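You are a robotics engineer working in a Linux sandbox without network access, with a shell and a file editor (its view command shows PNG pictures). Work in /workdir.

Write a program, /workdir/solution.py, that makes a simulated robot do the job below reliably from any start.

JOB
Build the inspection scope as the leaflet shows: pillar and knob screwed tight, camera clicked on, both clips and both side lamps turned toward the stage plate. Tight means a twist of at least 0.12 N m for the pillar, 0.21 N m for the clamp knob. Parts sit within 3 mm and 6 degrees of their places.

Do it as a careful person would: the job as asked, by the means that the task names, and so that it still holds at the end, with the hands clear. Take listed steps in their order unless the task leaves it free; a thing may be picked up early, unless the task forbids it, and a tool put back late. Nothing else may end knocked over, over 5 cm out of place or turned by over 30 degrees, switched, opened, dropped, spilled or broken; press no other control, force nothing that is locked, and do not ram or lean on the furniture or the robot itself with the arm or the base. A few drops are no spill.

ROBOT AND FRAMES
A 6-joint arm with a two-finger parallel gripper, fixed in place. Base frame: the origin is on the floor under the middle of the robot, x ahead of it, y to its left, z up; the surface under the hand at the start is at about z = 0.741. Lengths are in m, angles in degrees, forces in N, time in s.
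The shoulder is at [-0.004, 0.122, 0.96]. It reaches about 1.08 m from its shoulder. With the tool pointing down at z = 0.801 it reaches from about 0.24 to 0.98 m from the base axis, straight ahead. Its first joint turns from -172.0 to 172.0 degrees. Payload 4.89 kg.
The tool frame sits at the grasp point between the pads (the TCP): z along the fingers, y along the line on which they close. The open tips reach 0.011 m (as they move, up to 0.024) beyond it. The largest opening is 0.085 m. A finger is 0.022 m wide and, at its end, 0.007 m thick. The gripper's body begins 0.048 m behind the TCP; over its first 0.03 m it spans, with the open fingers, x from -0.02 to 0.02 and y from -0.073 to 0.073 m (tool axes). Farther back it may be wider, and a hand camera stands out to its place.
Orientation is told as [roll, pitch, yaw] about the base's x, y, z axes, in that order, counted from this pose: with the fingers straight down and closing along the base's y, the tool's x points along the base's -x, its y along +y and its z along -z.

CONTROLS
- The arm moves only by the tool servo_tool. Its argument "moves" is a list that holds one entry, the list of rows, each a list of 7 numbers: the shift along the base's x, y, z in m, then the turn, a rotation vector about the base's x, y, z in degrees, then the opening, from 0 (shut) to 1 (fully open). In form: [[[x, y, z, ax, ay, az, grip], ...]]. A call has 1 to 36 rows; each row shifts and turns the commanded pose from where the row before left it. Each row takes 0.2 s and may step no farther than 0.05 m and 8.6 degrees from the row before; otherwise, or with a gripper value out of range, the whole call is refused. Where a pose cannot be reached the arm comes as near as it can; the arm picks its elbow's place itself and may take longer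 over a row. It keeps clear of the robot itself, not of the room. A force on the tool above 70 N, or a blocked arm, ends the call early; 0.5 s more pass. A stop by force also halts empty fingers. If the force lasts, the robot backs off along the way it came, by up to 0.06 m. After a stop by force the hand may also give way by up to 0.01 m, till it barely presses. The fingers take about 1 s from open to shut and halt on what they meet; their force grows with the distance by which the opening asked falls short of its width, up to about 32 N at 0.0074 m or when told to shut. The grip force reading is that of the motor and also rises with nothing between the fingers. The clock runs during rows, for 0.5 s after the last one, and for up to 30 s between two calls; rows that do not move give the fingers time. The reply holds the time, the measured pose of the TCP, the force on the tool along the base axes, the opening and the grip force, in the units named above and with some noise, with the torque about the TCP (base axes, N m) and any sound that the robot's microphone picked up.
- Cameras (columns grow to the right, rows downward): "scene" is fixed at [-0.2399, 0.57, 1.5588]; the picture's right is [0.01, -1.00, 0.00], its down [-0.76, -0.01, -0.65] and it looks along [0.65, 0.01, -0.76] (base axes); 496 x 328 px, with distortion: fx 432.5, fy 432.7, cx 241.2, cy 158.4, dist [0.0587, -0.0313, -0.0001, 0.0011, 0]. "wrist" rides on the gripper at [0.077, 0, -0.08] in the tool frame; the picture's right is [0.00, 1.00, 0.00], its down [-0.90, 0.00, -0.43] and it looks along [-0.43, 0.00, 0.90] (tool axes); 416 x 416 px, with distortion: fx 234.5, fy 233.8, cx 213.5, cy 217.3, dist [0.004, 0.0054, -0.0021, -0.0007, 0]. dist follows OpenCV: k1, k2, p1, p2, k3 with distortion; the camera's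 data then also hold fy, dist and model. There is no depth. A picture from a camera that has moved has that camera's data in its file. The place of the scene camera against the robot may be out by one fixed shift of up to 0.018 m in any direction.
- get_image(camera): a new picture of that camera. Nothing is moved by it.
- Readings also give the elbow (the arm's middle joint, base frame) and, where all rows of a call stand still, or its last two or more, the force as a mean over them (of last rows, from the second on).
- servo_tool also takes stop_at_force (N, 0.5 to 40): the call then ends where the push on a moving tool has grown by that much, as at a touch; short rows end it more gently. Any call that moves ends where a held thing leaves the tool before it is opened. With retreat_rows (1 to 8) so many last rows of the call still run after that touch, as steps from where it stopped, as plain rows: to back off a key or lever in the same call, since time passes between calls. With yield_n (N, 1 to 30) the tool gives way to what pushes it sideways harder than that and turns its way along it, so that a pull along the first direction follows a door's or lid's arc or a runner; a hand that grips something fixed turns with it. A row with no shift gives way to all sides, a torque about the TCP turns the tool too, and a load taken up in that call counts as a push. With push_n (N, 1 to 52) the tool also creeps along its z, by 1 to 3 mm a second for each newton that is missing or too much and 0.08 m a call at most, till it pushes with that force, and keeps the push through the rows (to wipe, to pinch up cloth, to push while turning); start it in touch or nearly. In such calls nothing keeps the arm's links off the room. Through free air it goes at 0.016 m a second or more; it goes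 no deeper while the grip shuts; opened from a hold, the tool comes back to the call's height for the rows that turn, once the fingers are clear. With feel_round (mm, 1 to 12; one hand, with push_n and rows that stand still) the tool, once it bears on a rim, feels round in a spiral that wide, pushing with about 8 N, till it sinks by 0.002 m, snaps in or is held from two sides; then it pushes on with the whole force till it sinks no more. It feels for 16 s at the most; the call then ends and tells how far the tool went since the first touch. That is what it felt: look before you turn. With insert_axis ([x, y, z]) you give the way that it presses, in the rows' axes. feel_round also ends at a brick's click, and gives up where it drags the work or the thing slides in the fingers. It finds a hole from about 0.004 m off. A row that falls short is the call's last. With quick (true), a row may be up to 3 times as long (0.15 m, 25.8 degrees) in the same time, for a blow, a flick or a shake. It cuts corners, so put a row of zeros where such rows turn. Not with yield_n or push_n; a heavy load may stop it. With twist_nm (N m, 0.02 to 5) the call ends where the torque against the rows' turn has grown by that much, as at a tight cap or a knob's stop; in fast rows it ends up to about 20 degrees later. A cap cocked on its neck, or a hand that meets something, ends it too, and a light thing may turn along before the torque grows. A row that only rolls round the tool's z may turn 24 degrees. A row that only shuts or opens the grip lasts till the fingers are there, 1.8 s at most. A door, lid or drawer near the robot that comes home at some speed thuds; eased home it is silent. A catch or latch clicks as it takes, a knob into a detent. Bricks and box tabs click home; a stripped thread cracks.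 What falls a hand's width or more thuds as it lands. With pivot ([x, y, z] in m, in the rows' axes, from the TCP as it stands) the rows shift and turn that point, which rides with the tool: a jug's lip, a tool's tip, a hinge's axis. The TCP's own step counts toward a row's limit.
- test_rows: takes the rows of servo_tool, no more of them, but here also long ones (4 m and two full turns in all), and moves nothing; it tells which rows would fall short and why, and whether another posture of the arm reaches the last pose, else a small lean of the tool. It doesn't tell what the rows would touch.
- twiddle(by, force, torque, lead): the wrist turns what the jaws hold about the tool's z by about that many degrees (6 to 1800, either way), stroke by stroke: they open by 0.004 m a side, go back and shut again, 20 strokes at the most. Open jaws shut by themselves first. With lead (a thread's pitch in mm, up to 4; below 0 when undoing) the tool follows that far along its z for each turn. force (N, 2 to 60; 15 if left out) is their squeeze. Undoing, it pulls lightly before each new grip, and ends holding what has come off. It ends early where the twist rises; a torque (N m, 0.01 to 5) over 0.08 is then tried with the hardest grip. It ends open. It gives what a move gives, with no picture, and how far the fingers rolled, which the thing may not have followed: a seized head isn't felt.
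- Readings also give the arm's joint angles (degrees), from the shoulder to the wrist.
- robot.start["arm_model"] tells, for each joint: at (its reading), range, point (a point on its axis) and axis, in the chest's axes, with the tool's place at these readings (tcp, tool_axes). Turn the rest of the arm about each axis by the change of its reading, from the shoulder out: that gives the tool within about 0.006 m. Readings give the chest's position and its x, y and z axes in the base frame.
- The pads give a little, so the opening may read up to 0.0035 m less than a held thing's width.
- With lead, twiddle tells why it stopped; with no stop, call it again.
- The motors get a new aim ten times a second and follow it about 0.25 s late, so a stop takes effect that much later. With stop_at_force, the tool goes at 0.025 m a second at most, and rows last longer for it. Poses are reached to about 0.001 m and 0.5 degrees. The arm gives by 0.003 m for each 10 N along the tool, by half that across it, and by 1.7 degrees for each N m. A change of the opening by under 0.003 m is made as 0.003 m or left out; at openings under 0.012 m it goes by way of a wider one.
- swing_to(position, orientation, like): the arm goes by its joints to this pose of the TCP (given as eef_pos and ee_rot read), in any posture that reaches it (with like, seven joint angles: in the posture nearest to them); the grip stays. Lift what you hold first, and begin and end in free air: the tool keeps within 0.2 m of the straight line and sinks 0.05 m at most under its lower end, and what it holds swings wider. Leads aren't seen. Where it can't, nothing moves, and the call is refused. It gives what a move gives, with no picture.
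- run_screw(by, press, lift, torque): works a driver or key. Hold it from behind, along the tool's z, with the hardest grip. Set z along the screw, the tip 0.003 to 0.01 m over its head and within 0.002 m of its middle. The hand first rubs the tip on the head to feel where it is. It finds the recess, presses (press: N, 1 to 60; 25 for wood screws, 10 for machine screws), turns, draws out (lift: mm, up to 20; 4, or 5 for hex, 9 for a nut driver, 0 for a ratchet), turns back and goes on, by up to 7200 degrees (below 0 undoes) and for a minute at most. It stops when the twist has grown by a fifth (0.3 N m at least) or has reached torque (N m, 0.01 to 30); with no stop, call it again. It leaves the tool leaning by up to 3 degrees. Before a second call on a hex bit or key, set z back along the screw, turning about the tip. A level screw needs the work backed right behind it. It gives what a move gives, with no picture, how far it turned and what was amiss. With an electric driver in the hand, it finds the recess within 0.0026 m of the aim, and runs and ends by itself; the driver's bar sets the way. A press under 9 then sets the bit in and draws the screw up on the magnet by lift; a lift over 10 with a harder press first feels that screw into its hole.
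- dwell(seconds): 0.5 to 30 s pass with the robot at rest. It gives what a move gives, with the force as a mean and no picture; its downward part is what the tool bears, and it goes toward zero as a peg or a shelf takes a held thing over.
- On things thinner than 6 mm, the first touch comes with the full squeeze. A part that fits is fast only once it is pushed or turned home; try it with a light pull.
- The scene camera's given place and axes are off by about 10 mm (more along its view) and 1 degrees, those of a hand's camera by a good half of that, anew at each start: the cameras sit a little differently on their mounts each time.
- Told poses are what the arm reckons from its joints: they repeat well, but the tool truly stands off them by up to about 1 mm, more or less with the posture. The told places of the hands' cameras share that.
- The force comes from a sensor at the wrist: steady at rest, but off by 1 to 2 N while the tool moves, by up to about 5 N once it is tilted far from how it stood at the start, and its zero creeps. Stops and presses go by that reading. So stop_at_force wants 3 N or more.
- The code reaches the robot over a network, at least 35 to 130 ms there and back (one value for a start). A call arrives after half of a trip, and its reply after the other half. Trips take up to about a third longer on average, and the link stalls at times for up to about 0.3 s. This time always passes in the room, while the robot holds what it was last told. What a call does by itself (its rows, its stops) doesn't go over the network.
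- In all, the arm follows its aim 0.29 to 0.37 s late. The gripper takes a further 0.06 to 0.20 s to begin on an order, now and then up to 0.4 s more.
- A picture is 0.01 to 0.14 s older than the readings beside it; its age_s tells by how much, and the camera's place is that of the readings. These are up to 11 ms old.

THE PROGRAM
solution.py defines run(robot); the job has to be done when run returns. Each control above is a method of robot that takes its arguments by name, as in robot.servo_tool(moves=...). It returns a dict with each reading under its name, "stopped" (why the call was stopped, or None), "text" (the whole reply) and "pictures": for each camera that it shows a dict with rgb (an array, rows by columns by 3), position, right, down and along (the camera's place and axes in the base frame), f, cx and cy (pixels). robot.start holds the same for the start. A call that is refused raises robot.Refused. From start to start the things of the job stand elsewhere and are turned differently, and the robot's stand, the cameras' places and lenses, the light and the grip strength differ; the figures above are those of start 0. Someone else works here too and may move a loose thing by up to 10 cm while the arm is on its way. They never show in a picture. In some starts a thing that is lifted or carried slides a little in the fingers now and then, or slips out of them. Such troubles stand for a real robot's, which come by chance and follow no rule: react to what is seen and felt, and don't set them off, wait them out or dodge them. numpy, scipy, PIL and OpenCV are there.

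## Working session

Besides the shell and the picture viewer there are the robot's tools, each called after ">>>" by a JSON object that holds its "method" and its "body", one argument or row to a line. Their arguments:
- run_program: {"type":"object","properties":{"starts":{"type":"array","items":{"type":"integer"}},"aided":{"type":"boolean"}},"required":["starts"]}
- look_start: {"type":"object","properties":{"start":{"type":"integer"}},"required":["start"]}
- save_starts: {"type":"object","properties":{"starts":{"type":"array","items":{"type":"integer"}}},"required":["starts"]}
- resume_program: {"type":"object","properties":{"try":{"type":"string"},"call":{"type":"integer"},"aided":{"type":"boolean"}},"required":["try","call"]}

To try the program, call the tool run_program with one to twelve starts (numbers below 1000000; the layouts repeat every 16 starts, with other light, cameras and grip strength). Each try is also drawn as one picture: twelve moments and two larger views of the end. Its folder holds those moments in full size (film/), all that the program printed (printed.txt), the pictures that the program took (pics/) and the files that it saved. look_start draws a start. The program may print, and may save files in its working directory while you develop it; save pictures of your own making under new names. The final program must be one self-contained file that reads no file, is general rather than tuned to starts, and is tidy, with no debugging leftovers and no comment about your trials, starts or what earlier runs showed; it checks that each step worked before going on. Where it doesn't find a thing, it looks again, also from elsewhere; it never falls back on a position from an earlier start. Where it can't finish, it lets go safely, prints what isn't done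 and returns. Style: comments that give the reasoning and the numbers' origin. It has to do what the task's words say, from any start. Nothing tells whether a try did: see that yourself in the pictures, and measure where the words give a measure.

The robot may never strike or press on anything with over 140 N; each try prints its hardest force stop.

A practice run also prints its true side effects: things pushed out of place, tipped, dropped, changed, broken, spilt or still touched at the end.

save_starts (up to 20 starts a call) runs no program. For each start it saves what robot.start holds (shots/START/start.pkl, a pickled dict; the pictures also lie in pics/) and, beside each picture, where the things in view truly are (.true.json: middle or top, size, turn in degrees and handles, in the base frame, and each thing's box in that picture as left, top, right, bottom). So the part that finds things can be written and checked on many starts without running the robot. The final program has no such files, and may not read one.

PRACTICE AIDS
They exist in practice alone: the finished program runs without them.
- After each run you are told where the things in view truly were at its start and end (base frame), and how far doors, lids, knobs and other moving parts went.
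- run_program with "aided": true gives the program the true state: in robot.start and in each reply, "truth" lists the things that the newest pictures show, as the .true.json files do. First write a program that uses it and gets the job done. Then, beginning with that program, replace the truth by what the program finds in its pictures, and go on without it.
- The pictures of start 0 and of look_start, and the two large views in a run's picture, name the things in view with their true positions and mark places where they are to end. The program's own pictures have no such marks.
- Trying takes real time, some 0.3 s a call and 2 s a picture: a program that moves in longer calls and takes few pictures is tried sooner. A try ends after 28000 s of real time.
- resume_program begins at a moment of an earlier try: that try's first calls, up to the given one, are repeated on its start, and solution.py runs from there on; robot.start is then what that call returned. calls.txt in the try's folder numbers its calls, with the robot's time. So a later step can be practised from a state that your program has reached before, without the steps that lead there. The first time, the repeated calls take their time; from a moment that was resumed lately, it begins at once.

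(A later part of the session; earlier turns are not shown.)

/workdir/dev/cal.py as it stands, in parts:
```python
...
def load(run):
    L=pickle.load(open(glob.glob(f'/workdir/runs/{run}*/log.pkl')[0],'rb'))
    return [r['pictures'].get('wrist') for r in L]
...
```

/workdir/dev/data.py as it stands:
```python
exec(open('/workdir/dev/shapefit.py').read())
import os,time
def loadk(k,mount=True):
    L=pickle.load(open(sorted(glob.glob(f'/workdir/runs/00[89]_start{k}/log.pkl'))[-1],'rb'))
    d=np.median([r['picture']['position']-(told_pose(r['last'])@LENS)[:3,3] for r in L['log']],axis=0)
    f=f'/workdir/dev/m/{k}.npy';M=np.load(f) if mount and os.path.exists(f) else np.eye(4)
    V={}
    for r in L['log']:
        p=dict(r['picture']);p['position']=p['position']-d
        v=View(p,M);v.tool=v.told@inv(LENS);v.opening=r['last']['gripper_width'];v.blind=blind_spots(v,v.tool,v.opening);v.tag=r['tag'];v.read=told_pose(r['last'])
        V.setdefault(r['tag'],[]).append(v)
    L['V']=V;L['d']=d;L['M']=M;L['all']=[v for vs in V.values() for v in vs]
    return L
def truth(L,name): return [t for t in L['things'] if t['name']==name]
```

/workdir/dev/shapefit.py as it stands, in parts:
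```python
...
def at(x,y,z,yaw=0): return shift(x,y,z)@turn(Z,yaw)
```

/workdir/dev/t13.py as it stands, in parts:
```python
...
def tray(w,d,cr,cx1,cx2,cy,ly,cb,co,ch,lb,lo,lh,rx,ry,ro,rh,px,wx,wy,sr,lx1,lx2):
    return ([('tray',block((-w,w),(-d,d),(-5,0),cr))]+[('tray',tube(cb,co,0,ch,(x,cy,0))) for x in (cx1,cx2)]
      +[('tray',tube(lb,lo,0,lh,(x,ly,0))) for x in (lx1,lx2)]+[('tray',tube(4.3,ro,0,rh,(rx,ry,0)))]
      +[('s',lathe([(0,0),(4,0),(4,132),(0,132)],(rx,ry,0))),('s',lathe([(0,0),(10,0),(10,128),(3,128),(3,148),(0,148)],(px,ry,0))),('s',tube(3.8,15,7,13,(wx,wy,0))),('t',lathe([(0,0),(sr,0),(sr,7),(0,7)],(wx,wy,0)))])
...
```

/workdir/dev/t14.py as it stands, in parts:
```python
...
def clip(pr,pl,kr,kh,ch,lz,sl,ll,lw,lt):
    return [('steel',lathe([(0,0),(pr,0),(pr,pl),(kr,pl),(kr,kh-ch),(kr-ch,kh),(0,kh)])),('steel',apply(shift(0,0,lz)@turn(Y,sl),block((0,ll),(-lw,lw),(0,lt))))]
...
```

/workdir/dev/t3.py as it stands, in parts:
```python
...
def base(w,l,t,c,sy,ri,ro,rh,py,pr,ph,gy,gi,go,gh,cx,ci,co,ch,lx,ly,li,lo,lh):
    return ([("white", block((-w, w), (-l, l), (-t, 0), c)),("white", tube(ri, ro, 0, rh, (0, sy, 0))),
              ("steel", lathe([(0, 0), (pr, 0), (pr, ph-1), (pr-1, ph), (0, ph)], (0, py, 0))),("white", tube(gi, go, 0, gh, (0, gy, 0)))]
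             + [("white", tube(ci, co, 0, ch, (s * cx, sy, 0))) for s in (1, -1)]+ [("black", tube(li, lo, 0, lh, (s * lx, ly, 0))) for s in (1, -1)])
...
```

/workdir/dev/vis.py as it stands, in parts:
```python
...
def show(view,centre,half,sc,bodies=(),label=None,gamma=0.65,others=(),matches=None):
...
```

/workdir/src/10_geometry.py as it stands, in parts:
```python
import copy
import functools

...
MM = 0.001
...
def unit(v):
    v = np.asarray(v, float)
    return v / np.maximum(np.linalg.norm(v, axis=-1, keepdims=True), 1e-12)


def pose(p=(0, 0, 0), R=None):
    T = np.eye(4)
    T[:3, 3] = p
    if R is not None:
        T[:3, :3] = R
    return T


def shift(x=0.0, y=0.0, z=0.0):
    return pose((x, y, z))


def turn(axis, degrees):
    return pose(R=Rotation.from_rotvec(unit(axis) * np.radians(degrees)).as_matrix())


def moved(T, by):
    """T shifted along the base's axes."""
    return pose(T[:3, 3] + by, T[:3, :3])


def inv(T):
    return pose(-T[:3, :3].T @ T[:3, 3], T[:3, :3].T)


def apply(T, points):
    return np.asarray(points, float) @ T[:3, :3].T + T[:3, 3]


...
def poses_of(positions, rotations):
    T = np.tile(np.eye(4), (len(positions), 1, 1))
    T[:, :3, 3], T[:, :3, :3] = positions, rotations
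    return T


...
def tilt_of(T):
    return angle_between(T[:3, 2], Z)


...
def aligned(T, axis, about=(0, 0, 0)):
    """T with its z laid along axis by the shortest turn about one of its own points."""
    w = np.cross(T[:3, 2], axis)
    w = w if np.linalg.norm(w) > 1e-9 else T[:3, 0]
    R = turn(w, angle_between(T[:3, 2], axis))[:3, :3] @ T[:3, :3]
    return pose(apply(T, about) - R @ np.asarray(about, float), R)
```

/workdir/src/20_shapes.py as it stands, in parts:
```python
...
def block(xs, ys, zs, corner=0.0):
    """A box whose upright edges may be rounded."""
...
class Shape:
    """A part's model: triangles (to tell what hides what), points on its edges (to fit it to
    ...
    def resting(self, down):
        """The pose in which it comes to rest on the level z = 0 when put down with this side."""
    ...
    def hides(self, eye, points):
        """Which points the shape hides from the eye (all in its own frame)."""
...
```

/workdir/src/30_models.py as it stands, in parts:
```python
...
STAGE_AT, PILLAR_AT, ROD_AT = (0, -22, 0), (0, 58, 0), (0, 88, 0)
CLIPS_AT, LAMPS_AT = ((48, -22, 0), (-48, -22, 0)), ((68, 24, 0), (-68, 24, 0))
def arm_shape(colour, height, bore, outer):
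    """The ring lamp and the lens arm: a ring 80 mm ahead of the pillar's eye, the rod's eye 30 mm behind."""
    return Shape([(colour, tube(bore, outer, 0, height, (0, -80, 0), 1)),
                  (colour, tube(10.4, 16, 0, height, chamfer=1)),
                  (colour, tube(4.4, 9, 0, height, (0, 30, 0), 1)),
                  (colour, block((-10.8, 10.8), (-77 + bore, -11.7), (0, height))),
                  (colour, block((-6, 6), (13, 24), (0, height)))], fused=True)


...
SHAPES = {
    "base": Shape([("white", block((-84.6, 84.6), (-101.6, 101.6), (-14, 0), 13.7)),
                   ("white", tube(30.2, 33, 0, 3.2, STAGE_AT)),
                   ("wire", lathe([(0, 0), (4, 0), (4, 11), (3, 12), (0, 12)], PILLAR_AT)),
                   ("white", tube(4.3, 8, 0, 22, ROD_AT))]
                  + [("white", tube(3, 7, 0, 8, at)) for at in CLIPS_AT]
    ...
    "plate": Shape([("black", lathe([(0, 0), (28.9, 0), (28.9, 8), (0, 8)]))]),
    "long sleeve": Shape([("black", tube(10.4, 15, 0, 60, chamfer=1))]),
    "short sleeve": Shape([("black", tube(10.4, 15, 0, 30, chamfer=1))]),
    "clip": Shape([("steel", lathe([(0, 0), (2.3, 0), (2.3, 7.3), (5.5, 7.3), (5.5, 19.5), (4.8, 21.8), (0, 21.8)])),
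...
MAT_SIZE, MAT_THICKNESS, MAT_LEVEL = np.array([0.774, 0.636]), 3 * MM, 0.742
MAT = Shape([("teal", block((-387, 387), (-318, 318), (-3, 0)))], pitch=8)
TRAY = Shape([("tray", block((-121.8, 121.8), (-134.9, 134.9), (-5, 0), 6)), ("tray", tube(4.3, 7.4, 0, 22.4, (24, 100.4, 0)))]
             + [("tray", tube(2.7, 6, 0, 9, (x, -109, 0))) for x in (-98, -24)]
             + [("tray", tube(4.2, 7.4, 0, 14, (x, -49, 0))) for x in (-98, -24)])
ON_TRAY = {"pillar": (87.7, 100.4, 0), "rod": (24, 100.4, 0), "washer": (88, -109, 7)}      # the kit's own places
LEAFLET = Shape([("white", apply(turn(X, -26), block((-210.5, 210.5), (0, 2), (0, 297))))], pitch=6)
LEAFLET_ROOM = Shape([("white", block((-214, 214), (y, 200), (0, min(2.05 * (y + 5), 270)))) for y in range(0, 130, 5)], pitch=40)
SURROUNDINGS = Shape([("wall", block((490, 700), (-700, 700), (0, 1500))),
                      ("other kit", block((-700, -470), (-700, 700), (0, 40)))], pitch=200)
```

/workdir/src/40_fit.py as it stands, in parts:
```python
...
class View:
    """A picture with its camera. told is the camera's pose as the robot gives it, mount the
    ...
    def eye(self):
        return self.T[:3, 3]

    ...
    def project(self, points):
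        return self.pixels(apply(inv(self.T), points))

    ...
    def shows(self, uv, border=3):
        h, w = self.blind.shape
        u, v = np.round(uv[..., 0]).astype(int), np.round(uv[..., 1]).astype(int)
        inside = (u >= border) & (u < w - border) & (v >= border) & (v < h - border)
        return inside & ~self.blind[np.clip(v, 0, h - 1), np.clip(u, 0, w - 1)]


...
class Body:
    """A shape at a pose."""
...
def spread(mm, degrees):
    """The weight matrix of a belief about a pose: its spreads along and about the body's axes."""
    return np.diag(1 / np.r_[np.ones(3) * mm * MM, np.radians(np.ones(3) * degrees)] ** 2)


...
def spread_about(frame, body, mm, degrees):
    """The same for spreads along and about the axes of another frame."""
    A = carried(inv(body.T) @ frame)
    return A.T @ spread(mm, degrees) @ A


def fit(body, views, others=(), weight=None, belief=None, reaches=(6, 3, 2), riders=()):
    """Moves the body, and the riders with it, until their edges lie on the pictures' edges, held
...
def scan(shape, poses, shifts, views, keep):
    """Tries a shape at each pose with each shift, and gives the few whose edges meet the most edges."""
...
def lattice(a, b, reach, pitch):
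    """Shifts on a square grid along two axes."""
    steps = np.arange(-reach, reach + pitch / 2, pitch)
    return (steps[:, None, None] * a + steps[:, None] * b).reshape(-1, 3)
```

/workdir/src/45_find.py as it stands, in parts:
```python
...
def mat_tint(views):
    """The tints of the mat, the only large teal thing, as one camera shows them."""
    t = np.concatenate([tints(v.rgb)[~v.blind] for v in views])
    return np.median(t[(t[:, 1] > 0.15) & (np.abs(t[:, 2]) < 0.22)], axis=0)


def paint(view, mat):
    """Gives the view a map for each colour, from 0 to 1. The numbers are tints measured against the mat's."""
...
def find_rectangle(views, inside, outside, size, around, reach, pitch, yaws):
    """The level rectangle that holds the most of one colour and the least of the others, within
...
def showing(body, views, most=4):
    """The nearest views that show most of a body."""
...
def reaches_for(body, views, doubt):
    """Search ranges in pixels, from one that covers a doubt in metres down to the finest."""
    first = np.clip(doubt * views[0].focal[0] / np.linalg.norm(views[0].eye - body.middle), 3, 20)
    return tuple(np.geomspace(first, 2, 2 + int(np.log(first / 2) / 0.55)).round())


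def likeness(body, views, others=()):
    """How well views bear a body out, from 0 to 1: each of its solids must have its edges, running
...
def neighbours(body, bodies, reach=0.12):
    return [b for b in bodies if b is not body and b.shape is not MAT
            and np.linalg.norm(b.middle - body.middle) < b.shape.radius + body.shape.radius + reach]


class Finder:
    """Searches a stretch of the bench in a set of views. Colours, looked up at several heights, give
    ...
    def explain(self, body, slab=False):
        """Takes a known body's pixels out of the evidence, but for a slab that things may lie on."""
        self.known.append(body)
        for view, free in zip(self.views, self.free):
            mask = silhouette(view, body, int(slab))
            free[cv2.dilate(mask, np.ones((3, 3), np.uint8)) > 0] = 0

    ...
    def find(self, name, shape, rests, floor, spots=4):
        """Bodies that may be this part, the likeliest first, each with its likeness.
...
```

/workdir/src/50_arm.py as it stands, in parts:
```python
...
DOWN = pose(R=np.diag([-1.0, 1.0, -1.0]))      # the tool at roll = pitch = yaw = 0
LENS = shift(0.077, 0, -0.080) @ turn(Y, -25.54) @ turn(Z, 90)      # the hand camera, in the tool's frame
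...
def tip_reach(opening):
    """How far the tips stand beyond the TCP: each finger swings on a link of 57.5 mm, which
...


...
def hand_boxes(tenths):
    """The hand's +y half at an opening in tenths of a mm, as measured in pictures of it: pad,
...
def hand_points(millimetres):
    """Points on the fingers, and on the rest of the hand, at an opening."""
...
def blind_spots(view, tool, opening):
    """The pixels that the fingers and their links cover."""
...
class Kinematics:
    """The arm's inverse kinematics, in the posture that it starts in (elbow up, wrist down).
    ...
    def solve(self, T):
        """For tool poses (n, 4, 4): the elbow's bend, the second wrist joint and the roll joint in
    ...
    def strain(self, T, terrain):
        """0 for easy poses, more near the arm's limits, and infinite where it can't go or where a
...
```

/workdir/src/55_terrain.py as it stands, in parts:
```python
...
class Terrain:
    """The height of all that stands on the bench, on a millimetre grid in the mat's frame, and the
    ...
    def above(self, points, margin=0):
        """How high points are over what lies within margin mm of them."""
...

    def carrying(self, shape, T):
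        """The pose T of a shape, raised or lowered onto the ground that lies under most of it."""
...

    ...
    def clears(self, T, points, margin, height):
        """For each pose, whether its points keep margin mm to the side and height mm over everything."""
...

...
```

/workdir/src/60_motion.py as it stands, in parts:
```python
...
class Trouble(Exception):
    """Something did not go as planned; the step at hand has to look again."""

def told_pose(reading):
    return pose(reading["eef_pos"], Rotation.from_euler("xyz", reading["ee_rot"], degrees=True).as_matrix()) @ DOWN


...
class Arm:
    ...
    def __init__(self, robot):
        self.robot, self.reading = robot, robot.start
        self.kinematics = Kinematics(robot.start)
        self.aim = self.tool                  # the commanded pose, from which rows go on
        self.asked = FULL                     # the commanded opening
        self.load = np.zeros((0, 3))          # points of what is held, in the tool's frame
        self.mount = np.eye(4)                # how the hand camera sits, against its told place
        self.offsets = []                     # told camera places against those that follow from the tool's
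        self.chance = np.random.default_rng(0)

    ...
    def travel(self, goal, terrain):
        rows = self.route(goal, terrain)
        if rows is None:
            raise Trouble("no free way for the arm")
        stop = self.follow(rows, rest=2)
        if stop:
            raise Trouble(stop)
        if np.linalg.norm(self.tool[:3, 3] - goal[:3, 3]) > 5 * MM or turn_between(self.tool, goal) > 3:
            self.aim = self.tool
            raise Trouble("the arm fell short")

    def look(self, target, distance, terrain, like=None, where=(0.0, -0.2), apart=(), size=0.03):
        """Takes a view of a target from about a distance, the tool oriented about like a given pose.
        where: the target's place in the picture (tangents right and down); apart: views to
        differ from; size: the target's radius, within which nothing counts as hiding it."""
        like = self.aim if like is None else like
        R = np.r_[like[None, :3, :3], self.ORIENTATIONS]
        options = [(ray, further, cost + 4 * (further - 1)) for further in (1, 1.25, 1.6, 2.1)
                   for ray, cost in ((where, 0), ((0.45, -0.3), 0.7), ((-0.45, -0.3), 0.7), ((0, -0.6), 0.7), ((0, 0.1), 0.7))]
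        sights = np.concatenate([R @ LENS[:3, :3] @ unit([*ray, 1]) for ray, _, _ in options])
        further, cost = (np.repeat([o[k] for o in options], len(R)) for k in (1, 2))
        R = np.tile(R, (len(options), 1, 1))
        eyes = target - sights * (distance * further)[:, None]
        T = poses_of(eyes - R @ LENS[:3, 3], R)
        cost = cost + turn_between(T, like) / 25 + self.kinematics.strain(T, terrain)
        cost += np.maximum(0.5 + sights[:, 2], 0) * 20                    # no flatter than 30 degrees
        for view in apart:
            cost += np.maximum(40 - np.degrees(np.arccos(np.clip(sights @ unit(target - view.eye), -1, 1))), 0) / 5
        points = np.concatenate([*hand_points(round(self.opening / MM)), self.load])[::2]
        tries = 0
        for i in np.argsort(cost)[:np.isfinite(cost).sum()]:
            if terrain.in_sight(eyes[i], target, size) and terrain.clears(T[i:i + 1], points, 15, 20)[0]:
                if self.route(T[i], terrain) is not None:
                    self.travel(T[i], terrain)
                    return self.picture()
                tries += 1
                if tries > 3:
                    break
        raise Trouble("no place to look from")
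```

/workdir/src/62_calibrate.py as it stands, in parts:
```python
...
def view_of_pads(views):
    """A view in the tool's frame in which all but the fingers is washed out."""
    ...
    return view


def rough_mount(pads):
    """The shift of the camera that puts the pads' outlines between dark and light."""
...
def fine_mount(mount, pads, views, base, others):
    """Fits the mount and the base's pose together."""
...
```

```bash
cd /workdir && cat > src/65_bench.py <<'E'


# ---------------------------------------------------------------- what lies where

# The loose parts, the most telling first: what is found no longer passes for something else.
KIT = ("base", "pillar", "rod", "washer", "camera", "lens arm", "knob", "adapter", "ring lamp", "lens",
       "long sleeve", "plate", "short sleeve", "lamp", "lamp", "clip", "clip")
ROUND = {"pillar", "rod", "plate", "long sleeve", "short sleeve", "washer", "knob", "lens", "adapter"}
REVERSIBLE = {"rod", "plate", "long sleeve", "short sleeve", "washer"}      # alike either way up

# The sides that a part may have down: as it is laid out, and besides that after a fall.
LAID_OUT = {"clip": [(0.25, 0, -1), Y, -Y], "lamp": [Y, -Y], "adapter": [-Z, X], "rod": [X]}
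FALLEN = {"pillar": [X], "long sleeve": [X], "short sleeve": [X], "lens": [X, Z], "knob": [Z, X], "adapter": [Z],
          "camera": [X, Z], "clip": [(0.45, 0, 1)], "ring lamp": [Z], "lens arm": [Z]}

SURE, LIKELY, GONE = 0.5, 0.36, 0.17      # likenesses: a part scores 0.4 to 0.8, other things under 0.35


@functools.lru_cache(maxsize=None)
def rests_of(name, fallen):
    """A part's resting poses, each with the yaws that look different."""
    shape, rests = SHAPES[name], []
    for down in LAID_OUT.get(name, [-Z]) + FALLEN.get(name, []) * fallen:
        rest = shape.resting(down)
        round_trip = 360 if abs(rest[2, 2]) < 0.999 else 1 if name in ROUND else 90 if name == "camera" else 360
        rests.append((rest, range(0, round_trip, 10 if shape.radius > 0.06 else 15)))
    return rests


def layer(mat, height):
    """Stands for things not yet found: it covers the bench up to a height."""
    return Body(Shape([("unknown", block((-600, 600), (-400, 400), (0, height / MM)))], pitch=300), mat)


class Bench:
    """Keeps track of the things on the bench."""
    OVERVIEW = ((0.40, -0.28), (0.17, -0.28), (-0.08, -0.28), (-0.32, -0.28), (-0.34, 0.04),
                (-0.12, -0.08), (0.12, -0.06), (0.33, 0.14), (0.38, -0.08))      # on the mat, round the leaflet

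    def __init__(self, arm):
        self.arm = arm
        self.mat = self.leaflet = self.tint = None
        self.tray = self.base = self.held = None
        self.loose, self.built = [], []
        self.missing = [(name, None) for name in KIT]      # each with its last known place
        self._terrain = None, None

    # ------------------------------------------------------------ the map

    def bodies(self):
        return [b for b in (self.tray, self.base, *self.built, *self.loose) if b]

    def around(self, body):
        """What may hide a body."""
        return neighbours(body, self.bodies() + [b for b in (self.held,) if b])

    def terrain(self, without=None):
        bodies = [Body(MAT, self.mat), Body(SURROUNDINGS, self.mat), Body(LEAFLET_ROOM, self.leaflet @ shift(y=-0.004))]
        bodies += [b for b in self.bodies() if b is not without]
        unknown = max((SHAPES[name].corners[:, 2].max() + 0.01 for name, _ in self.missing), default=0)
        key = unknown, np.array([b.T for b in bodies]).tobytes()
        if key != self._terrain[0]:
            self._terrain = key, Terrain(self.mat, bodies + [layer(self.mat, unknown)] * bool(unknown))
        return self._terrain[1]

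    def ground(self):
        """The terrain of what a part may lie on."""
        return Terrain(self.mat, [Body(MAT, self.mat)] + [Body(SLABS[b.name], b.T) for b in (self.tray, self.base) if b])

    def ahead(self, point):
        """The tool pointing down at a point, with the roll joint in the middle of its range."""
        x, y, _ = point - self.arm.kinematics.foot
        return turn(Z, np.degrees(np.arctan2(y, x)) - 10) @ DOWN

    # ------------------------------------------------------------ looking

    def look(self, target, distance, **how):
        view = self.arm.look(target, distance, self.terrain(), **how)
        return self.checked(view) if self.tint is not None else view

    def looks(self, targets, distance, **how):
        """Views of those of the targets that the arm can look at."""
        views = []
        for target in targets:
            try:
                views.append(self.look(target, distance, **{"like": self.ahead(target), **how}))
            except NoWay:
                continue
        return views

    def checked(self, view):
        """Paints a new view, and doubts whatever it ought to show and doesn't."""
        paint(view, self.tint)
        if self.held:
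            self.held.T = view.tool @ self.arm.in_hand
        for body in [b for b in (self.base, *self.loose) if b]:
            points, others = apply(body.T, body.shape.sparse[::4]), self.around(body)
            shown = view.shows(view.project(points)) & (apply(inv(view.T), points)[:, 2] > 0.03)
            for other in others:
                shown[shown] = ~other.hides(view.eye, points[shown])
            if shown.mean() > 0.6 and np.linalg.norm(view.eye - body.middle) < min(0.6, 16 * body.shape.radius):
                probe = Body(body.shape, body.T)
                fit(probe, [view], others, spread_about(pose(body.middle), body, 2, 3), reaches=(4, 2))
                body.doubted |= likeness(probe, [view], others) < GONE
        return view

    def overview(self):
        targets = [apply(self.mat, (x, y, 0)) for x, y in self.OVERVIEW]
        return self.looks(targets, 0.33, like=self.mat @ turn(Z, 90) @ DOWN, where=(0, -0.25), size=0.2)

    # ------------------------------------------------------------ the first survey

    def survey(self, scene):
        """Finds the mat in the fixed camera's view, then everything on it with the hand camera."""
        paint(scene, mat_tint([scene]))
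        mat, _ = find_rectangle([scene], "teal", ["wood"], MAT_SIZE, shift(z=MAT_LEVEL), 1.4, 0.005, np.arange(180))
        self.mat = mat @ turn(Z, 180 * (mat[:3, 1] @ (mat[:3, 3] - self.arm.kinematics.foot) < 0))
        self.find_leaflet([scene], self.mat @ shift(-0.02, 0.15), 0.06)
        self.leaflet = self.leaflet @ shift(y=-0.015)             # for now, on the safe side
        views = self.overview()
        pads = view_of_pads(views)
        self.remount(rough_mount(pads), views)
        self.tint = mat_tint(views)
        for view in views:
            paint(view, self.tint)
        self.mat, _ = find_rectangle(views, "teal", ["wood"], MAT_SIZE, self.mat, 0.48, 0.002, np.arange(-3, 3.1, 0.5))
        self.find_leaflet(views, self.leaflet @ shift(y=0.015), 0.025)
        self.find_tray(views)
        self.take_stock(views, SURE, fallen=False)
        if self.base is None:
            self.recover("base")
        more = []
        for spin, lean, way in ((0, 30, -90), (-70, 35, 180), (-120, 0, 0), (0, 25, 90), (70, 35, 0), (120, 0, 0)):
            ahead = self.ahead(self.base.middle)
            like = turn(turn(Z, way)[:3, :3] @ -ahead[:3, 0], lean) @ turn(Z, spin) @ ahead
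            more += self.looks([self.base.T[:3, 3]], 0.24, like=like, where=(0, -0.25), size=0.15)
        self.remount(fine_mount(self.arm.mount, pads, views + more, self.base, self.around(self.base)), views + more)
        self.base.T = aligned(self.base.T, Z)
        self.mat[2, 3] = self.leaflet[2, 3] = (self.base.T[2, 3] - 0.014 + MAT_LEVEL) / 2
        self.find_tray(views + more)
        for body in self.loose:
            self.settle(body, showing(body, views + more), 0.006)
        self.take_stock(views + more, SURE, fallen=False, examine=True)

    def remount(self, mount, views):
        self.arm.mount = mount
        for view in views:
            view.T = view.told @ mount
            view.blind = blind_spots(view, view.tool, view.opening)

    def find_leaflet(self, views, about, reach):
        tries = [Body(LEAFLET, about @ shift(x, y)) for x in (-reach, 0, reach) for y in (-0.7 * reach, 0, 0.7 * reach)]
        weight = spread((reach / MM, reach / MM, 1), (0.5, 0.5, 10))
        self.leaflet = max(tries, key=lambda b: fit(b, views, weight=weight, reaches=(14, 8, 4, 2))).T

    def find_tray(self, views):
        T, share = find_rectangle(views, "tray", ["wood", "teal"], TRAY_SIZE, self.mat @ shift(z=0.005), 0.5, 0.003,
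                                  np.arange(-90, 90, 1.5))
        if share > 0.5:
            tries = [Body(TRAY, T @ turn(Z, yaw), "tray") for yaw in (0, 180)]
            for body in tries:
                fit(body, showing(body, views, 6), self.loose, spread((5, 5, 0.5), (0.1, 0.1, 2)), reaches=(5, 3, 2))
            self.tray = max(tries, key=lambda b: likeness(b, showing(b, views, 6), self.loose))

    # ------------------------------------------------------------ finding parts

    def finder(self, views):
        finder = Finder(views, self.mat)
        finder.explain(Body(LEAFLET_ROOM, self.leaflet))
        for body in self.bodies():
            finder.explain(body, slab=body is self.tray or body is self.base and bool(self.built or self.loose[12:]))
        return finder

    def take_stock(self, views, sure, fallen, examine=False, names=KIT):
        """Searches views for the missing parts. Unless they are sure, finds count only after a close look."""
        finder, ground = self.finder(views), self.ground()
        for entry in [entry for entry in self.missing if entry[0] in names]:
            name, shape = entry[0], SHAPES[entry[0]]
            found = finder.find(name, shape, rests_of(name, fallen), ground, 10 if name == "clip" else 4)
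            if name in ON_TRAY and self.tray:
                home = Body(shape, self.tray.T @ pose(np.array(ON_TRAY[name]) * MM), name)
                if self.settle(home, showing(home, views), 0.003) > 0.28:
                    home.likeness += 0.25                       # its holder speaks for it
                    found = sorted([home] + found, key=lambda b: -b.likeness)
            tried = []
            for body in found:
                if body.likeness < GONE + 0.05 or len(tried) == 4 * examine + 1:
                    break
                if all(np.linalg.norm(body.middle - place) > 0.02 for place in tried):
                    tried.append(body.middle)
                    if body.likeness > sure or examine and self.examine(body, fallen):
                        self.missing = [e for e in self.missing if e is not entry]
                        self.add(body)
                        finder.explain(body)
                        break

    def add(self, body):
        if body.name == "base":
            self.base = body
            for part in self.built:
                part.T = body.T @ part.seat
        else:
            self.loose.append(body)

    def lose(self, body):
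        """Strikes a part from the map; it has to be searched for."""
        self.loose = [b for b in self.loose if b is not body]
        self.base = None if body is self.base else self.base
        self.missing.append((body.name, body.middle))

    def recover(self, name):
        """Searches for a missing part: round its last place, all over, and then closely, strip by strip."""
        count = sum(n == name for n, _ in self.missing)
        near = next(place for n, place in self.missing if n == name)
        sweeps = [self.overview]
        if near is not None:
            middle = np.r_[near[:2], self.mat[2, 3]]
            ring = [middle + self.mat[:3, :3] @ (x, y, 0) for x, y in ((0, 0), (0.09, 0.05), (0, -0.1), (-0.09, 0.05))]
            sweeps.insert(0, lambda: self.looks(ring, 0.25, size=0.06))
        for y in (-0.27, -0.11, 0.05, 0.21):
            strip = [apply(self.mat, (x * np.sign(np.sin(20 * y)), y, 0)) for x in np.linspace(-0.42, 0.42, 6)]
            sweeps.append(lambda strip=strip: self.looks([p for p in strip if self.terrain().above(p) > -0.17], 0.2, size=0.05))
        for sweep in sweeps:
            views = sweep()
            if views:
                self.take_stock(views, 1, fallen=True, examine=True, names=[name])
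            if sum(n == name for n, _ in self.missing) < count:
                return
        raise Hopeless(f"the {name} is nowhere to be seen")

    def update(self):
        """Looks into every doubt, and finds whatever is missing."""
        for _ in range(40):
            doubted = next((b for b in (self.base, *self.loose) if b and b.doubted), None)
            if self.missing:
                self.recover(min(self.missing, key=lambda entry: KIT.index(entry[0]))[0])
            elif doubted is None:
                return
            elif not self.examine(doubted):
                self.lose(doubted)

    def settle(self, body, views, doubt):
        """Fits a body that rests on the bench to views; one that stands nearly straight stands quite straight."""
        if not views:
            return 0.0
        riders = self.built if body.name == "base" else []
        for part in riders:
            part.T = body.T @ part.seat
        others = [b for b in self.around(body) if b not in riders]
        weight = spread_about(pose(body.middle), body, (4, 4, 1.2), (5, 5, 10))
        fit(body, views, others, weight, reaches=reaches_for(body, views, doubt), riders=riders)
        if tilt_of(body.T) < 3 and body.name != "rod":
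            straight = aligned(body.T, Z, body.shape.middle)
            weight = spread_about(pose(body.middle), body, (4, 4, 1.2), (0.05, 0.05, 10))
            fit(body, views, others, weight, straight, (2, 2), riders)
        body.likeness = likeness(body, views, others + riders)
        return body.likeness

    def examine(self, body, fallen=True):
        """Looks closely at a body from two sides and fits it. Tells whether it is really there."""
        distance, size = 0.125 + body.shape.radius, body.shape.radius + 0.01 + 0.12 * (body.name == "base")
        try:
            views = [self.look(body.middle, distance, like=self.ahead(body.middle), where=(-0.3, -0.25), size=size)]
            views.append(self.look(body.middle, distance, where=(0.3, -0.25), apart=views, size=size))
        except NoWay:
            body.doubted = False
            return body.likeness > LIKELY
        if self.settle(body, views, 0.006) < SURE + 0.05 and body.name != "base":
            ground, place = self.ground(), pose(body.middle)
            poses = [ground.carrying(body.shape, place @ turn(Z, yaw) @ rest) for rest, yaws in rests_of(body.name, fallen)
                     for yaw in np.arange(0, yaws.stop, 8)]
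            best = body.likeness, body.T
            for T in scan(body.shape, poses, lattice(X, Y, 0.016, 0.0016), views, 6):
                body.T = T
                best = max(best, (self.settle(body, views, 0.003) - 0.02, body.T), key=lambda pair: pair[0])
            body.likeness, body.T = best
        body.doubted, body.views = False, views
        return body.likeness > LIKELY
E
python - <<'E'
s=open('src/60_motion.py').read()
s=s.replace('''def told_pose''','''class NoWay(Trouble):
    """The arm can't get there; it has not moved."""


class Hopeless(Exception):
    """The job can't go on."""


def told_pose''')
s=s.replace('raise Trouble("no free way for the arm")','raise NoWay("no free way for the arm")').replace('raise Trouble("no place to look from")','raise NoWay("no place to look from")')
s=s.replace('''        self.mount = np''','''        self.in_hand = None                   # its pose in that frame
        self.mount = np''')
open('src/60_motion.py','w').write(s)
s=open('src/30_models.py').read()
s=s.replace('''ON_TRAY =''','''TRAY_SIZE = (0.2436, 0.2698)
SLABS = {"tray": Shape([("tray", block((-121.8, 121.8), (-134.9, 134.9), (-5, 0)))], pitch=50),
         "base": Shape([("white", block((-84.6, 84.6), (-101.6, 101.6), (-14, 0)))], pitch=50)}
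ON_TRAY =''')
open('src/30_models.py','w').write(s)
E
cat > src/70_grasp.py <<'E'


# ---------------------------------------------------------------- choosing a grasp

# Where the pads may hold a part, in mm: the y of an upright line, its two ends, and the width there.
HOLDS = {"pillar": (0, 45, 126, 20), "rod": (0, 50, 131, 8), "plate": (0, 0, 8, 57.8), "washer": (0, 0, 6, 30),
         "long sleeve": (0, 0, 60, 30), "short sleeve": (0, 0, 30, 30), "clip": (0, 8.5, 19.5, 11),
         "ring lamp": (-30, 0, 18, 21.6), "lens arm": (-35, 0, 22, 21.6), "knob": (0, 13.5, 25.4, 32),
         "lamp": (0, 13, 37, 14.8), "lens": (0, 48, 72.8, 46), "adapter": (0, 16, 36, 32), "camera": (0, 6, 46, 46)}
FLATS = {"ring lamp": (90, 270), "lens arm": (90, 270), "camera": (0, 90, 180, 270)}      # ways to meet flat sides
GAP = 10 * MM                     # the fingers open this much wider than the part

# Clearances to the side and below (mm) with the price of making do with them: for the fingers, and the rest.
FINGER_ROOM = ((3, 2.0, 0.0), (1, 1.5, 0.5), (1, 0.8, 1.5), (0, 0.6, 3.0))
HAND_ROOM = ((15, 10, 0.0), (7, 5, 0.7), (3, 3, 2.0))


class Grasp:
    """T: the tool's pose in the part's frame. contact: a frame at the middle of the touching
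    line, with y along the closing line. back: how far the tool draws back to be clear of the part."""

    def __init__(self, name, T, contact, goal, cost):
        self.T, self.contact, self.goal, self.cost = T, contact, goal, cost
        self.width = HOLDS[name][3] * MM
        self.back = way_out(SHAPES[name], T, self.width)


def way_out(shape, T, width):
    return max(0.02, tip_reach(width) + 0.008 - apply(inv(T), shape.corners)[:, 2].min())


@functools.lru_cache(maxsize=None)
def placings(name, lean):
    """Ways to lay the pads on a part with the tool leaning (toward the camera's far side): the tool's
    poses in the frame of the held line, the heights of contact, and prices, the best first."""
    _, low, high, width = HOLDS[name]
    R = (turn(Y, lean) @ DOWN)[:3, :3]
    fine = 1.0 if name == "clip" else 2.0
    asides = np.arange(-12, 13, fine) if lean else np.zeros(1)
    heights = np.arange(low - 10, high + 8, max(0.5 * fine if lean else 0.5, (high - low) / 25))
    tips = np.array([(u, 0, z) for u in asides for z in heights])
    line = np.linspace(low, high, 200)
    on_pad = (line[None, :, None] * Z - tips[:, None]) @ R
    touch = (np.abs(on_pad[..., 0]) < 10) & (on_pad[..., 2] < -0.5) & (on_pad[..., 2] > -35)
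    length = touch.mean(1) * (high - low)
    good = length > min(4.5, 0.3 * (high - low))
    tips, touch, on_pad, length = tips[good], touch[good], on_pad[good], length[good]
    height = (touch * line).sum(1) / touch.sum(1)
    middle = (on_pad * touch[..., None]).sum(1) / touch.sum(1)[:, None]
    # A long touching line near the pad's middle holds best; a deep grasp only hides the part.
    price = (3 * np.maximum(1 - length / min(18, high - low), 0) + np.abs(middle[:, 0]) / 12
             + np.maximum(-middle[:, 2] - 11, 0) / 15)
    order = np.argsort(price)
    return poses_of(tips[order] * MM - R[:, 2] * tip_reach(width * MM), R), height[order] * MM, price[order]


def misses_part(shape, T, width):
    """Whether the hand touches the part with its pads only, both when shut and on its way in."""
    points = apply(inv(T), shape.sparse)
    points[:, 1] = np.abs(points[:, 1])
    swept = np.concatenate([points[::2] + Z * d for d in (0.004, 0.01, 0.018, 0.03, 0.045)])
    return all(box.distance(cloud).min() > (0.6 if k < 2 else 2.5) * MM
               for cloud, opening in ((points, width + 2 * MM), (swept, width + GAP))
               for k, box in enumerate(hand_boxes(round(opening * 1e4))))


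def crowding(T, terrain, width):
    """The price of the tightness round the hand at each pose, open and shut; infinite where it doesn't fit."""
    total = np.zeros(len(T))
    for kind, rooms in enumerate((FINGER_ROOM, HAND_ROOM)):
        points = np.concatenate([hand_points(round(w / MM))[kind][::1 + kind] for w in (width, width + GAP)])
        price, left = np.full(len(T), np.inf), np.isfinite(total)
        for margin, height, cost in reversed(rooms):
            left[left] = terrain.clears(T[left], points[::9], margin, height)
            left[left] = terrain.clears(T[left], points, margin, height)
            price[left] = cost
        total += price
    return total


def can_leave(kinematics, terrain, T, width, back):
    """Whether the open hand can come and go along its own axis."""
    path = np.array([T @ shift(z=-d) for d in np.linspace(0, back, 7)[1:]])
    fingers, rest = hand_points(round((width + GAP) / MM))
    return (terrain.clears(path, fingers, 1, 0.5).all() and terrain.clears(path, rest, 3, 3).all()
            and np.isfinite(kinematics.strain(path, terrain)).all())


def awkwardness(kinematics, terrain, T, rise):
    """The price of tool poses for the arm, there and so much higher, and of their lean."""
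    flat = T.reshape(-1, 4, 4)
    higher = flat.copy()
    higher[:, 2, 3] += rise
    lean = np.degrees(np.arccos(np.clip(-flat[:, 2, 2], -1, 1)))
    price = np.where(lean < 66, lean / 30 + np.maximum(lean - 48, 0) / 8, np.inf)
    for poses in (flat, higher):
        some = np.isfinite(price)
        price[some] += kinematics.strain(poses[some], terrain) / 2 if some.any() else 0
    return price.reshape(T.shape[:-2])


def choose_grasp(kinematics, terrain, body, goals, rises, straight=False, via=()):
    """The best grasp that serves both to take a body and to set it down at one of the goals, which
    are (pose, price); None if there is none. rises: how far it must rise here and there. straight: along
    its axis only. via: poses that it must pass as well. The terrain leaves the body out."""
    name, shape = body.name, body.shape
    y, low, high, width = np.array(HOLDS[name]) * MM
    up = body.T[2, :3]
    level = np.degrees(np.arctan2(up[1], up[0])) if np.hypot(up[0], up[1]) > 0.05 else 0
    ways = [(a, lean) for a in FLATS.get(name, level + np.arange(0, 360, 10 if straight else 15))
            for lean in ([0] if straight else range(-70, 71, 5))]
    frames = np.array([shift(y=y) @ turn(Z, a) for a, _ in ways])
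    rough = frames @ np.array([shift(z=max(high - 0.012, (low + high) / 2)) @ turn(Y, lean) @ DOWN @ shift(z=-0.016)
                               for _, lean in ways])
    slope = np.degrees(np.arcsin(np.abs((body.T @ rough)[:, 2, 1]).clip(0, 1)))      # of the closing line
    here = awkwardness(kinematics, terrain, body.T @ rough, rises[0]) + np.where(slope < 17, slope / 8, np.inf)
    usable = np.nonzero(np.isfinite(here))[0]
    if not len(usable):
        return None
    places = np.array([T for T, _ in goals])
    tools = places[None] @ rough[usable, None]
    there = awkwardness(kinematics, terrain, tools, rises[1]) + np.array([price for _, price in goals])
    there += 1.5 * np.maximum(0.6 + tools[..., 2, :3] @ unit(LENS[:3, 3] - Z * 0.03) * -1, 0)      # a flat view
    there += straight * np.abs(kinematics.solve(tools.reshape(-1, 4, 4))[2].reshape(there.shape)) / 100
    bounds, best = here[usable] + there.min(1), None
    for k in np.argsort(bounds)[:np.isfinite(bounds).sum()]:
        limit = best.cost if best else np.inf
        if bounds[k] > limit - 0.3:
            break
        poses, heights, price = placings(name, ways[usable[k]][1])
        poses = frames[usable[k]] @ poses
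        price = price + here[usable[k]] + crowding(body.T @ poses, terrain, width)
        price += np.abs(heights - shape.mass_centre[2]) * np.hypot(up[0], up[1]) / 0.02      # its weight would turn it
        fitting = [i for i in np.argsort(price) if price[i] + there[k].min() < limit]
        fitting = np.array(list(itertools.islice((i for i in fitting if misses_part(shape, poses[i], width)), 25)), int)
        for T in via:
            fitting = fitting[np.isfinite(crowding(T @ poses[fitting], terrain, width))]
        for g in np.argsort(there[k]):
            if not len(fitting) or price[fitting[0]] + there[k, g] > limit - 0.1:
                break
            total = price[fitting] + there[k, g] + crowding(places[g] @ poses[fitting], terrain, width)
            for j in np.argsort(total)[:min(4, (total < limit).sum())]:
                T, contact = poses[fitting[j]], frames[usable[k]] @ shift(z=heights[fitting[j]])
                back = way_out(shape, T, width)
                if all(can_leave(kinematics, terrain, P @ T, width, back) for P in (body.T, places[g])):
                    best, limit = Grasp(name, T, contact, g, total[j]), total[j]
                    break
    return best
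E
sed -i 's/^import functools$/import functools\nimport itertools/' src/10_geometry.py
cat > src/75_steps.py <<'E'


# ---------------------------------------------------------------- the leaflet's steps

class Step:
    """A part's seat in the base's frame. rims: how far above its seat it meets each rim that it has
    to pass; mate: the part with the lowest of them; torque: for a screw, with its pitch."""

    def __init__(self, name, at, z, rims, mate=None, yaw=0.0, screw=None):
        self.name, self.mate, self.screw = name, mate, screw
        self.seat = pose((np.array(at) + Z * z) * MM) @ turn(Z, yaw)
        self.rims = [rim * MM for rim in rims]
        self.swivels = name in ("clip", "lamp")              # it can be turned in its socket afterwards


def toward_stage(at):
    return np.degrees(np.arctan2(STAGE_AT[1] - at[1], STAGE_AT[0] - at[0]))


STEPS = [Step("pillar", PILLAR_AT, 0, [12], screw=(0.12, 1.25)),
         Step("rod", ROD_AT, 0, [22]),
         Step("plate", STAGE_AT, 0, [3.2]),
         Step("long sleeve", PILLAR_AT, 0, [128], "pillar"),
         *(Step("clip", at, 0.7, [7.3], yaw=toward_stage(at)) for at in CLIPS_AT),
         Step("ring lamp", PILLAR_AT, 60, [72, 68], "pillar"),
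         Step("short sleeve", PILLAR_AT, 78, [50], "pillar"),
         Step("lens arm", PILLAR_AT, 108, [24, 20], "pillar"),
         Step("washer", PILLAR_AT, 130, [18], "pillar"),
         Step("knob", PILLAR_AT, 136, [12], "pillar", screw=(0.21, 1.0)),
         *(Step("lamp", at, 1, [13], yaw=toward_stage(at)) for at in LAMPS_AT),
         Step("lens", STAGE_AT, 82, [48], "lens arm"),
         Step("adapter", STAGE_AT, 160, [16], "lens"),
         Step("camera", STAGE_AT, 196, [4], "adapter")]
E
cat > dev/offline.py <<'E'
# builds a Bench from logged survey views (no robot) and caches the poses
exec(open('/workdir/dev/data.py').read())
class NoArm:
    def __init__(s,start): s.kinematics=Kinematics(start);s.mount=np.eye(4)
    def look(s,*a,**k): raise NoWay('offline')
def bench_of(k):
    f=f'/workdir/dev/m/bench{k}.pkl'
    if not os.path.exists(f):
        L=loadk(k);B=Bench(NoArm(L['start']));V=L['V']['survey'];B.tint=mat_tint(V)
        for v in L['all']: paint(v,B.tint)
        B.mat,_=find_rectangle(V,'teal',['wood'],MAT_SIZE,L['mat'],0.48,0.002,np.arange(-3,3.1,.5))
        B.find_leaflet(V,L['leaf'],.025);B.find_tray(V);B.take_stock(V,.3,False)
        for b in B.loose+[B.base]: B.settle(b,showing(b,L['all']),.004)
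        print(k,'missing',B.missing,'leaf',fmt(inv(L['leaf'])@B.leaflet)[[0,1,5]])
        pickle.dump(dict(start={a:b for a,b in L['start'].items() if a!='pictures'},mat=B.mat,leaf=B.leaflet,tray=B.tray.T,base=B.base.T,loose=[(b.name,b.T) for b in B.loose]),open(f,'wb'))
    d=pickle.load(open(f,'rb'));B=Bench(NoArm(d['start']));B.mat=d['mat'];B.leaflet=d['leaf'];B.tray=Body(TRAY,d['tray'],'tray');B.base=Body(SHAPES['base'],d['base'],'base')
    B.loose=[Body(SHAPES[n],T,n) for n,T in d['loose']];B.missing=[]
    return B
E
cat > dev/t21.py <<'E'
exec(open('/workdir/dev/offline.py').read())
for k in map(int,sys.argv[1:]):
    B=bench_of(k);out=[];t0=time.time()
    for st in STEPS:
        b=next((b for b in B.loose if b.name==st.name),None)
        if b is None: continue
        seat=B.base.T@st.seat
        yaws=range(0,360,15) if st.name in ROUND or st.swivels else range(0,360,90) if st.name=='camera' and 0 else [0]
        goals=[(seat@turn(Z,a),2.0*(st.swivels and a!=0)) for a in yaws]
        g=choose_grasp(B.arm.kinematics,B.terrain(b),b,goals,(0.03,st.rims[0]+.02),straight=bool(st.screw))
        if g is None: out.append(st.name.upper()+' NONE')
        elif g.cost>2.5: out.append('%s %.1f(%d/%d%s)'%(st.name,g.cost,tilt_of(b.T@g.T@DOWN),tilt_of(g.T@DOWN),' turn' if st.swivels and g.goal else ''))
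        B.loose.remove(b);b.T=seat;B.built.append(b)
    print(k,', '.join(out),'%.0fs'%(time.time()-t0),flush=True)
E
export OMP_NUM_THREADS=1; (timeout 550 python dev/t21.py 0 1 2 3 4 5 6 7 > /tmp/a.txt 2>&1 &  timeout 550 python dev/t21.py 8 9 10 11 12 13 14 15 >/tmp/b.txt 2>&1; wait); cat /tmp/a.txt /tmp/b.txt | tail -50
```

```text
/workdir/src/20_shapes.py:87: RuntimeWarning: invalid value encountered in divide
  self.mass_centre = volumes @ self.triangles.sum(1) / 4 / volumes.sum()
0 missing [] leaf [  5.08 -35.44   1.32]
0 PILLAR NONE, plate 2.6(0/0), long sleeve 3.4(40/40), clip 10.1(50/45 turn), CLIP NONE, ring lamp 3.6(0/0), washer 3.3(5/5), KNOB NONE, lamp 6.8(37/50), LAMP NONE, adapter 3.2(15/15) 55s
1 missing [] leaf [-23.55   7.71   0.03]
1 plate 2.6(0/0), long sleeve 3.3(33/40), clip 7.8(39/45 turn), CLIP NONE, lamp 7.7(44/45 turn), LAMP NONE 19s
2 missing [] leaf [-3.67  7.91 -2.  ]
2 PILLAR NONE, plate 4.3(5/5), long sleeve 3.4(39/40), CLIP NONE, RING LAMP NONE, short sleeve 4.8(44/45), LENS ARM NONE, LAMP NONE, LAMP NONE, adapter 4.2(45/45) 37s
3 missing [] leaf [-12.    -2.72   1.07]
3 PILLAR NONE, plate 2.6(0/0), long sleeve 3.7(39/39), clip 4.5(7/10), LAMP NONE, LAMP NONE, ADAPTER NONE 45s
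4 missing [] leaf [39.54 16.34 -1.24]
4 plate 2.6(0/0), long sleeve 3.5(40/40), clip 7.0(42/45), LAMP NONE, lamp 9.1(50/50 turn) 28s
5 missing [] leaf [ -8.7  -26.09   0.88]
5 PILLAR NONE, plate 2.6(0/0), long sleeve 3.7(25/25), clip 4.9(7/15), lens arm 3.4(20/19), lamp 6.6(44/45), LAMP NONE 56s
6 missing [] leaf [-23.   -48.76   2.5 ]
6 plate 2.6(0/0), long sleeve 3.5(40/40), clip 2.8(13/0), clip 4.0(17/15), lamp 7.1(39/50), lamp 9.4(28/59 turn) 44s
7 missing [] leaf [-30.59  14.05   0.04]
7 plate 2.6(0/0), long sleeve 3.3(33/40), KNOB NONE, LAMP NONE, lamp 7.7(40/50 turn) 45s
/workdir/src/20_shapes.py:87: RuntimeWarning: invalid value encountered in divide
  self.mass_centre = volumes @ self.triangles.sum(1) / 4 / volumes.sum()
8 missing [] leaf [ 32.55 -15.9   -1.44]
8 PILLAR NONE, plate 8.3(39/39), long sleeve 3.3(34/35), KNOB NONE, lamp 6.6(44/45), LAMP NONE, camera 3.1(33/35) 58s
9 missing [] leaf [ -2.21 -44.08  -2.25]
9 plate 2.6(0/0), long sleeve 3.7(24/25), clip 2.7(3/14), lamp 6.6(37/50), LAMP NONE 57s
10 missing [] leaf [-23.87 -21.88   0.14]
10 PILLAR NONE, plate 2.6(0/0), long sleeve 3.7(25/25), LAMP NONE, LAMP NONE 43s
11 missing [] leaf [-6.84 19.79 -0.17]
11 PILLAR NONE, plate 2.6(0/0), long sleeve 3.4(39/39), ring lamp 2.8(0/0), lamp 6.4(38/50), lamp 11.5(29/59 turn) 37s
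12 missing [] leaf [ 5.24  0.09 -0.88]
12 PILLAR NONE, plate 2.6(0/0), long sleeve 3.6(39/39), clip 2.5(11/5), LENS ARM NONE, washer 5.4(29/29), KNOB NONE, lamp 12.6(18/65 turn), LAMP NONE 39s
13 missing [] leaf [13.17 -1.51 -1.71]
13 plate 8.3(40/40), long sleeve 3.7(24/25), LAMP NONE, LAMP NONE, ADAPTER NONE 26s
14 missing [('clip', None)] leaf [ 1.34  5.74 -1.26]
14 plate 2.6(0/0), long sleeve 3.4(39/40), lamp 12.9(30/59 turn), lamp 8.2(43/45 turn) 43s
15 missing [] leaf [ 30.8  -11.95  -1.12]
15 PILLAR NONE, plate 2.6(0/0), long sleeve 3.4(40/40), clip 6.0(34/45), lamp 8.5(35/55 turn), lamp 7.7(44/45 turn) 31s
```

```bash
cd /workdir && cat > dev/t22.py <<'E'
exec(open('/workdir/dev/offline.py').read())
for k in range(16):
    B=bench_of(k);K=B.arm.kinematics;o=[]
    for n in ('pillar','knob'):
        b=next(b for b in B.loose if b.name==n);top=apply(b.T,(0,0,HOLDS[n][2]*MM))
        T=np.array([pose(top+Z*0.003)@turn(Z,a)@DOWN for a in range(0,360,15)]);bend=K.solve(T)[0]
        o.append('%s r %.3f bend %.0f ok %d mat %s'%(n,np.hypot(*(top-K.foot)[:2]),bend[0],np.isfinite(K.strain(T,B.terrain(b))).sum(),np.round(apply(inv(B.mat),top)[:2],2)))
    print(k,*o,'base r %.2f'%np.hypot(*(B.base.middle-K.foot)[:2]),np.round(apply(inv(B.leaflet),B.base.T[:3,3])[:2],3))
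print(K.upper,K.fore,K.side,K.knuckle,K.hand,K.foot)
E
OMP_NUM_THREADS=1 python dev/t22.py 2>&1 | tail -17; cat > dev/t18.py <<'E'
exec(open('/workdir/dev/offline.py').read())
ims=[]
for k in (0,4,6,9):
    L=loadk(k);B=bench_of(k);V=L['V']['survey'];b=Body(LEAFLET,B.leaflet)
    ims.append(np.vstack([show(View(L['start']['pictures']['scene']),b.middle,100,1.5,[Body(LEAFLET,L['leaf'])]),show(V[6],None,208,300/416+1e-9,[b]),show(V[7],None,208,300/416+1e-9,[b])]))
cv2.imwrite('v/a.png',np.hstack(ims))
E
python dev/t18.py
```

```text
0 pillar r 0.864 bend 39 ok 0 mat [ 0.32 -0.02] knob r 0.591 bend 109 ok 23 mat [ 0.06 -0.3 ] base r 0.84 [ 0.03  -0.192]
1 pillar r 0.740 bend 75 ok 23 mat [ 0.32 -0.02] knob r 0.843 bend 52 ok 22 mat [0.29 0.09] base r 0.65 [-0.012 -0.216]
2 pillar r 0.873 bend 35 ok 0 mat [ 0.32 -0.02] knob r 0.570 bend 112 ok 23 mat [ 0.16 -0.31] base r 0.81 [ 0.03  -0.245]
3 pillar r 0.849 bend 45 ok 0 mat [ 0.35 -0.03] knob r 0.687 bend 90 ok 23 mat [ 0.21 -0.16] base r 0.74 [-0.09  -0.236]
4 pillar r 0.823 bend 53 ok 22 mat [ 0.32 -0.02] knob r 0.561 bend 114 ok 22 mat [ 0.06 -0.27] base r 0.75 [-0.104 -0.235]
5 pillar r 0.773 bend 67 ok 0 mat [ 0.34 -0.02] knob r 0.883 bend 37 ok 23 mat [0.3 0.1] base r 0.72 [-0.055 -0.244]
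6 pillar r 0.851 bend 44 ok 23 mat [ 0.32 -0.02] knob r 0.638 bend 100 ok 23 mat [ 0.39 -0.29] base r 0.72 [ 0.053 -0.263]
7 pillar r 0.804 bend 59 ok 23 mat [ 0.32 -0.02] knob r 0.779 bend 70 ok 0 mat [ 0.39 -0.09] base r 0.69 [ 0.01  -0.223]
8 pillar r 0.872 bend 36 ok 0 mat [ 0.32 -0.02] knob r 0.930 bend 0 ok 0 mat [0.23 0.05] base r 0.81 [ 0.108 -0.213]
9 pillar r 0.823 bend 54 ok 23 mat [ 0.33 -0.01] knob r 0.729 bend 82 ok 23 mat [ 0.28 -0.09] base r 0.69 [ 0.03  -0.244]
10 pillar r 0.864 bend 39 ok 0 mat [ 0.32 -0.02] knob r 0.729 bend 82 ok 23 mat [ 0.23 -0.15] base r 0.82 [-0.062 -0.21 ]
11 pillar r 0.765 bend 69 ok 0 mat [ 0.32 -0.02] knob r 0.578 bend 111 ok 23 mat [ 0.2 -0.2] base r 0.72 [ 0.085 -0.202]
12 pillar r 0.885 bend 29 ok 22 mat [ 0.32 -0.02] knob r 0.595 bend 108 ok 23 mat [-0.01 -0.29] base r 0.86 [ 0.084 -0.147]
13 pillar r 0.823 bend 53 ok 22 mat [ 0.32 -0.02] knob r 0.692 bend 89 ok 23 mat [ 0.2  -0.14] base r 0.74 [-0.032 -0.219]
14 pillar r 0.851 bend 44 ok 22 mat [ 0.32 -0.01] knob r 0.728 bend 82 ok 23 mat [ 0.31 -0.13] base r 0.74 [ 0.015 -0.248]
15 pillar r 0.807 bend 58 ok 0 mat [ 0.32 -0.02] knob r 0.900 bend 29 ok 22 mat [0.26 0.07] base r 0.74 [-0.119 -0.26 ]
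0.42502006569054374 0.3920080983311095 0.13403317999999997 0.09993645999999998 0.24207423999999997 [0.0599 0.     0.9599]
```

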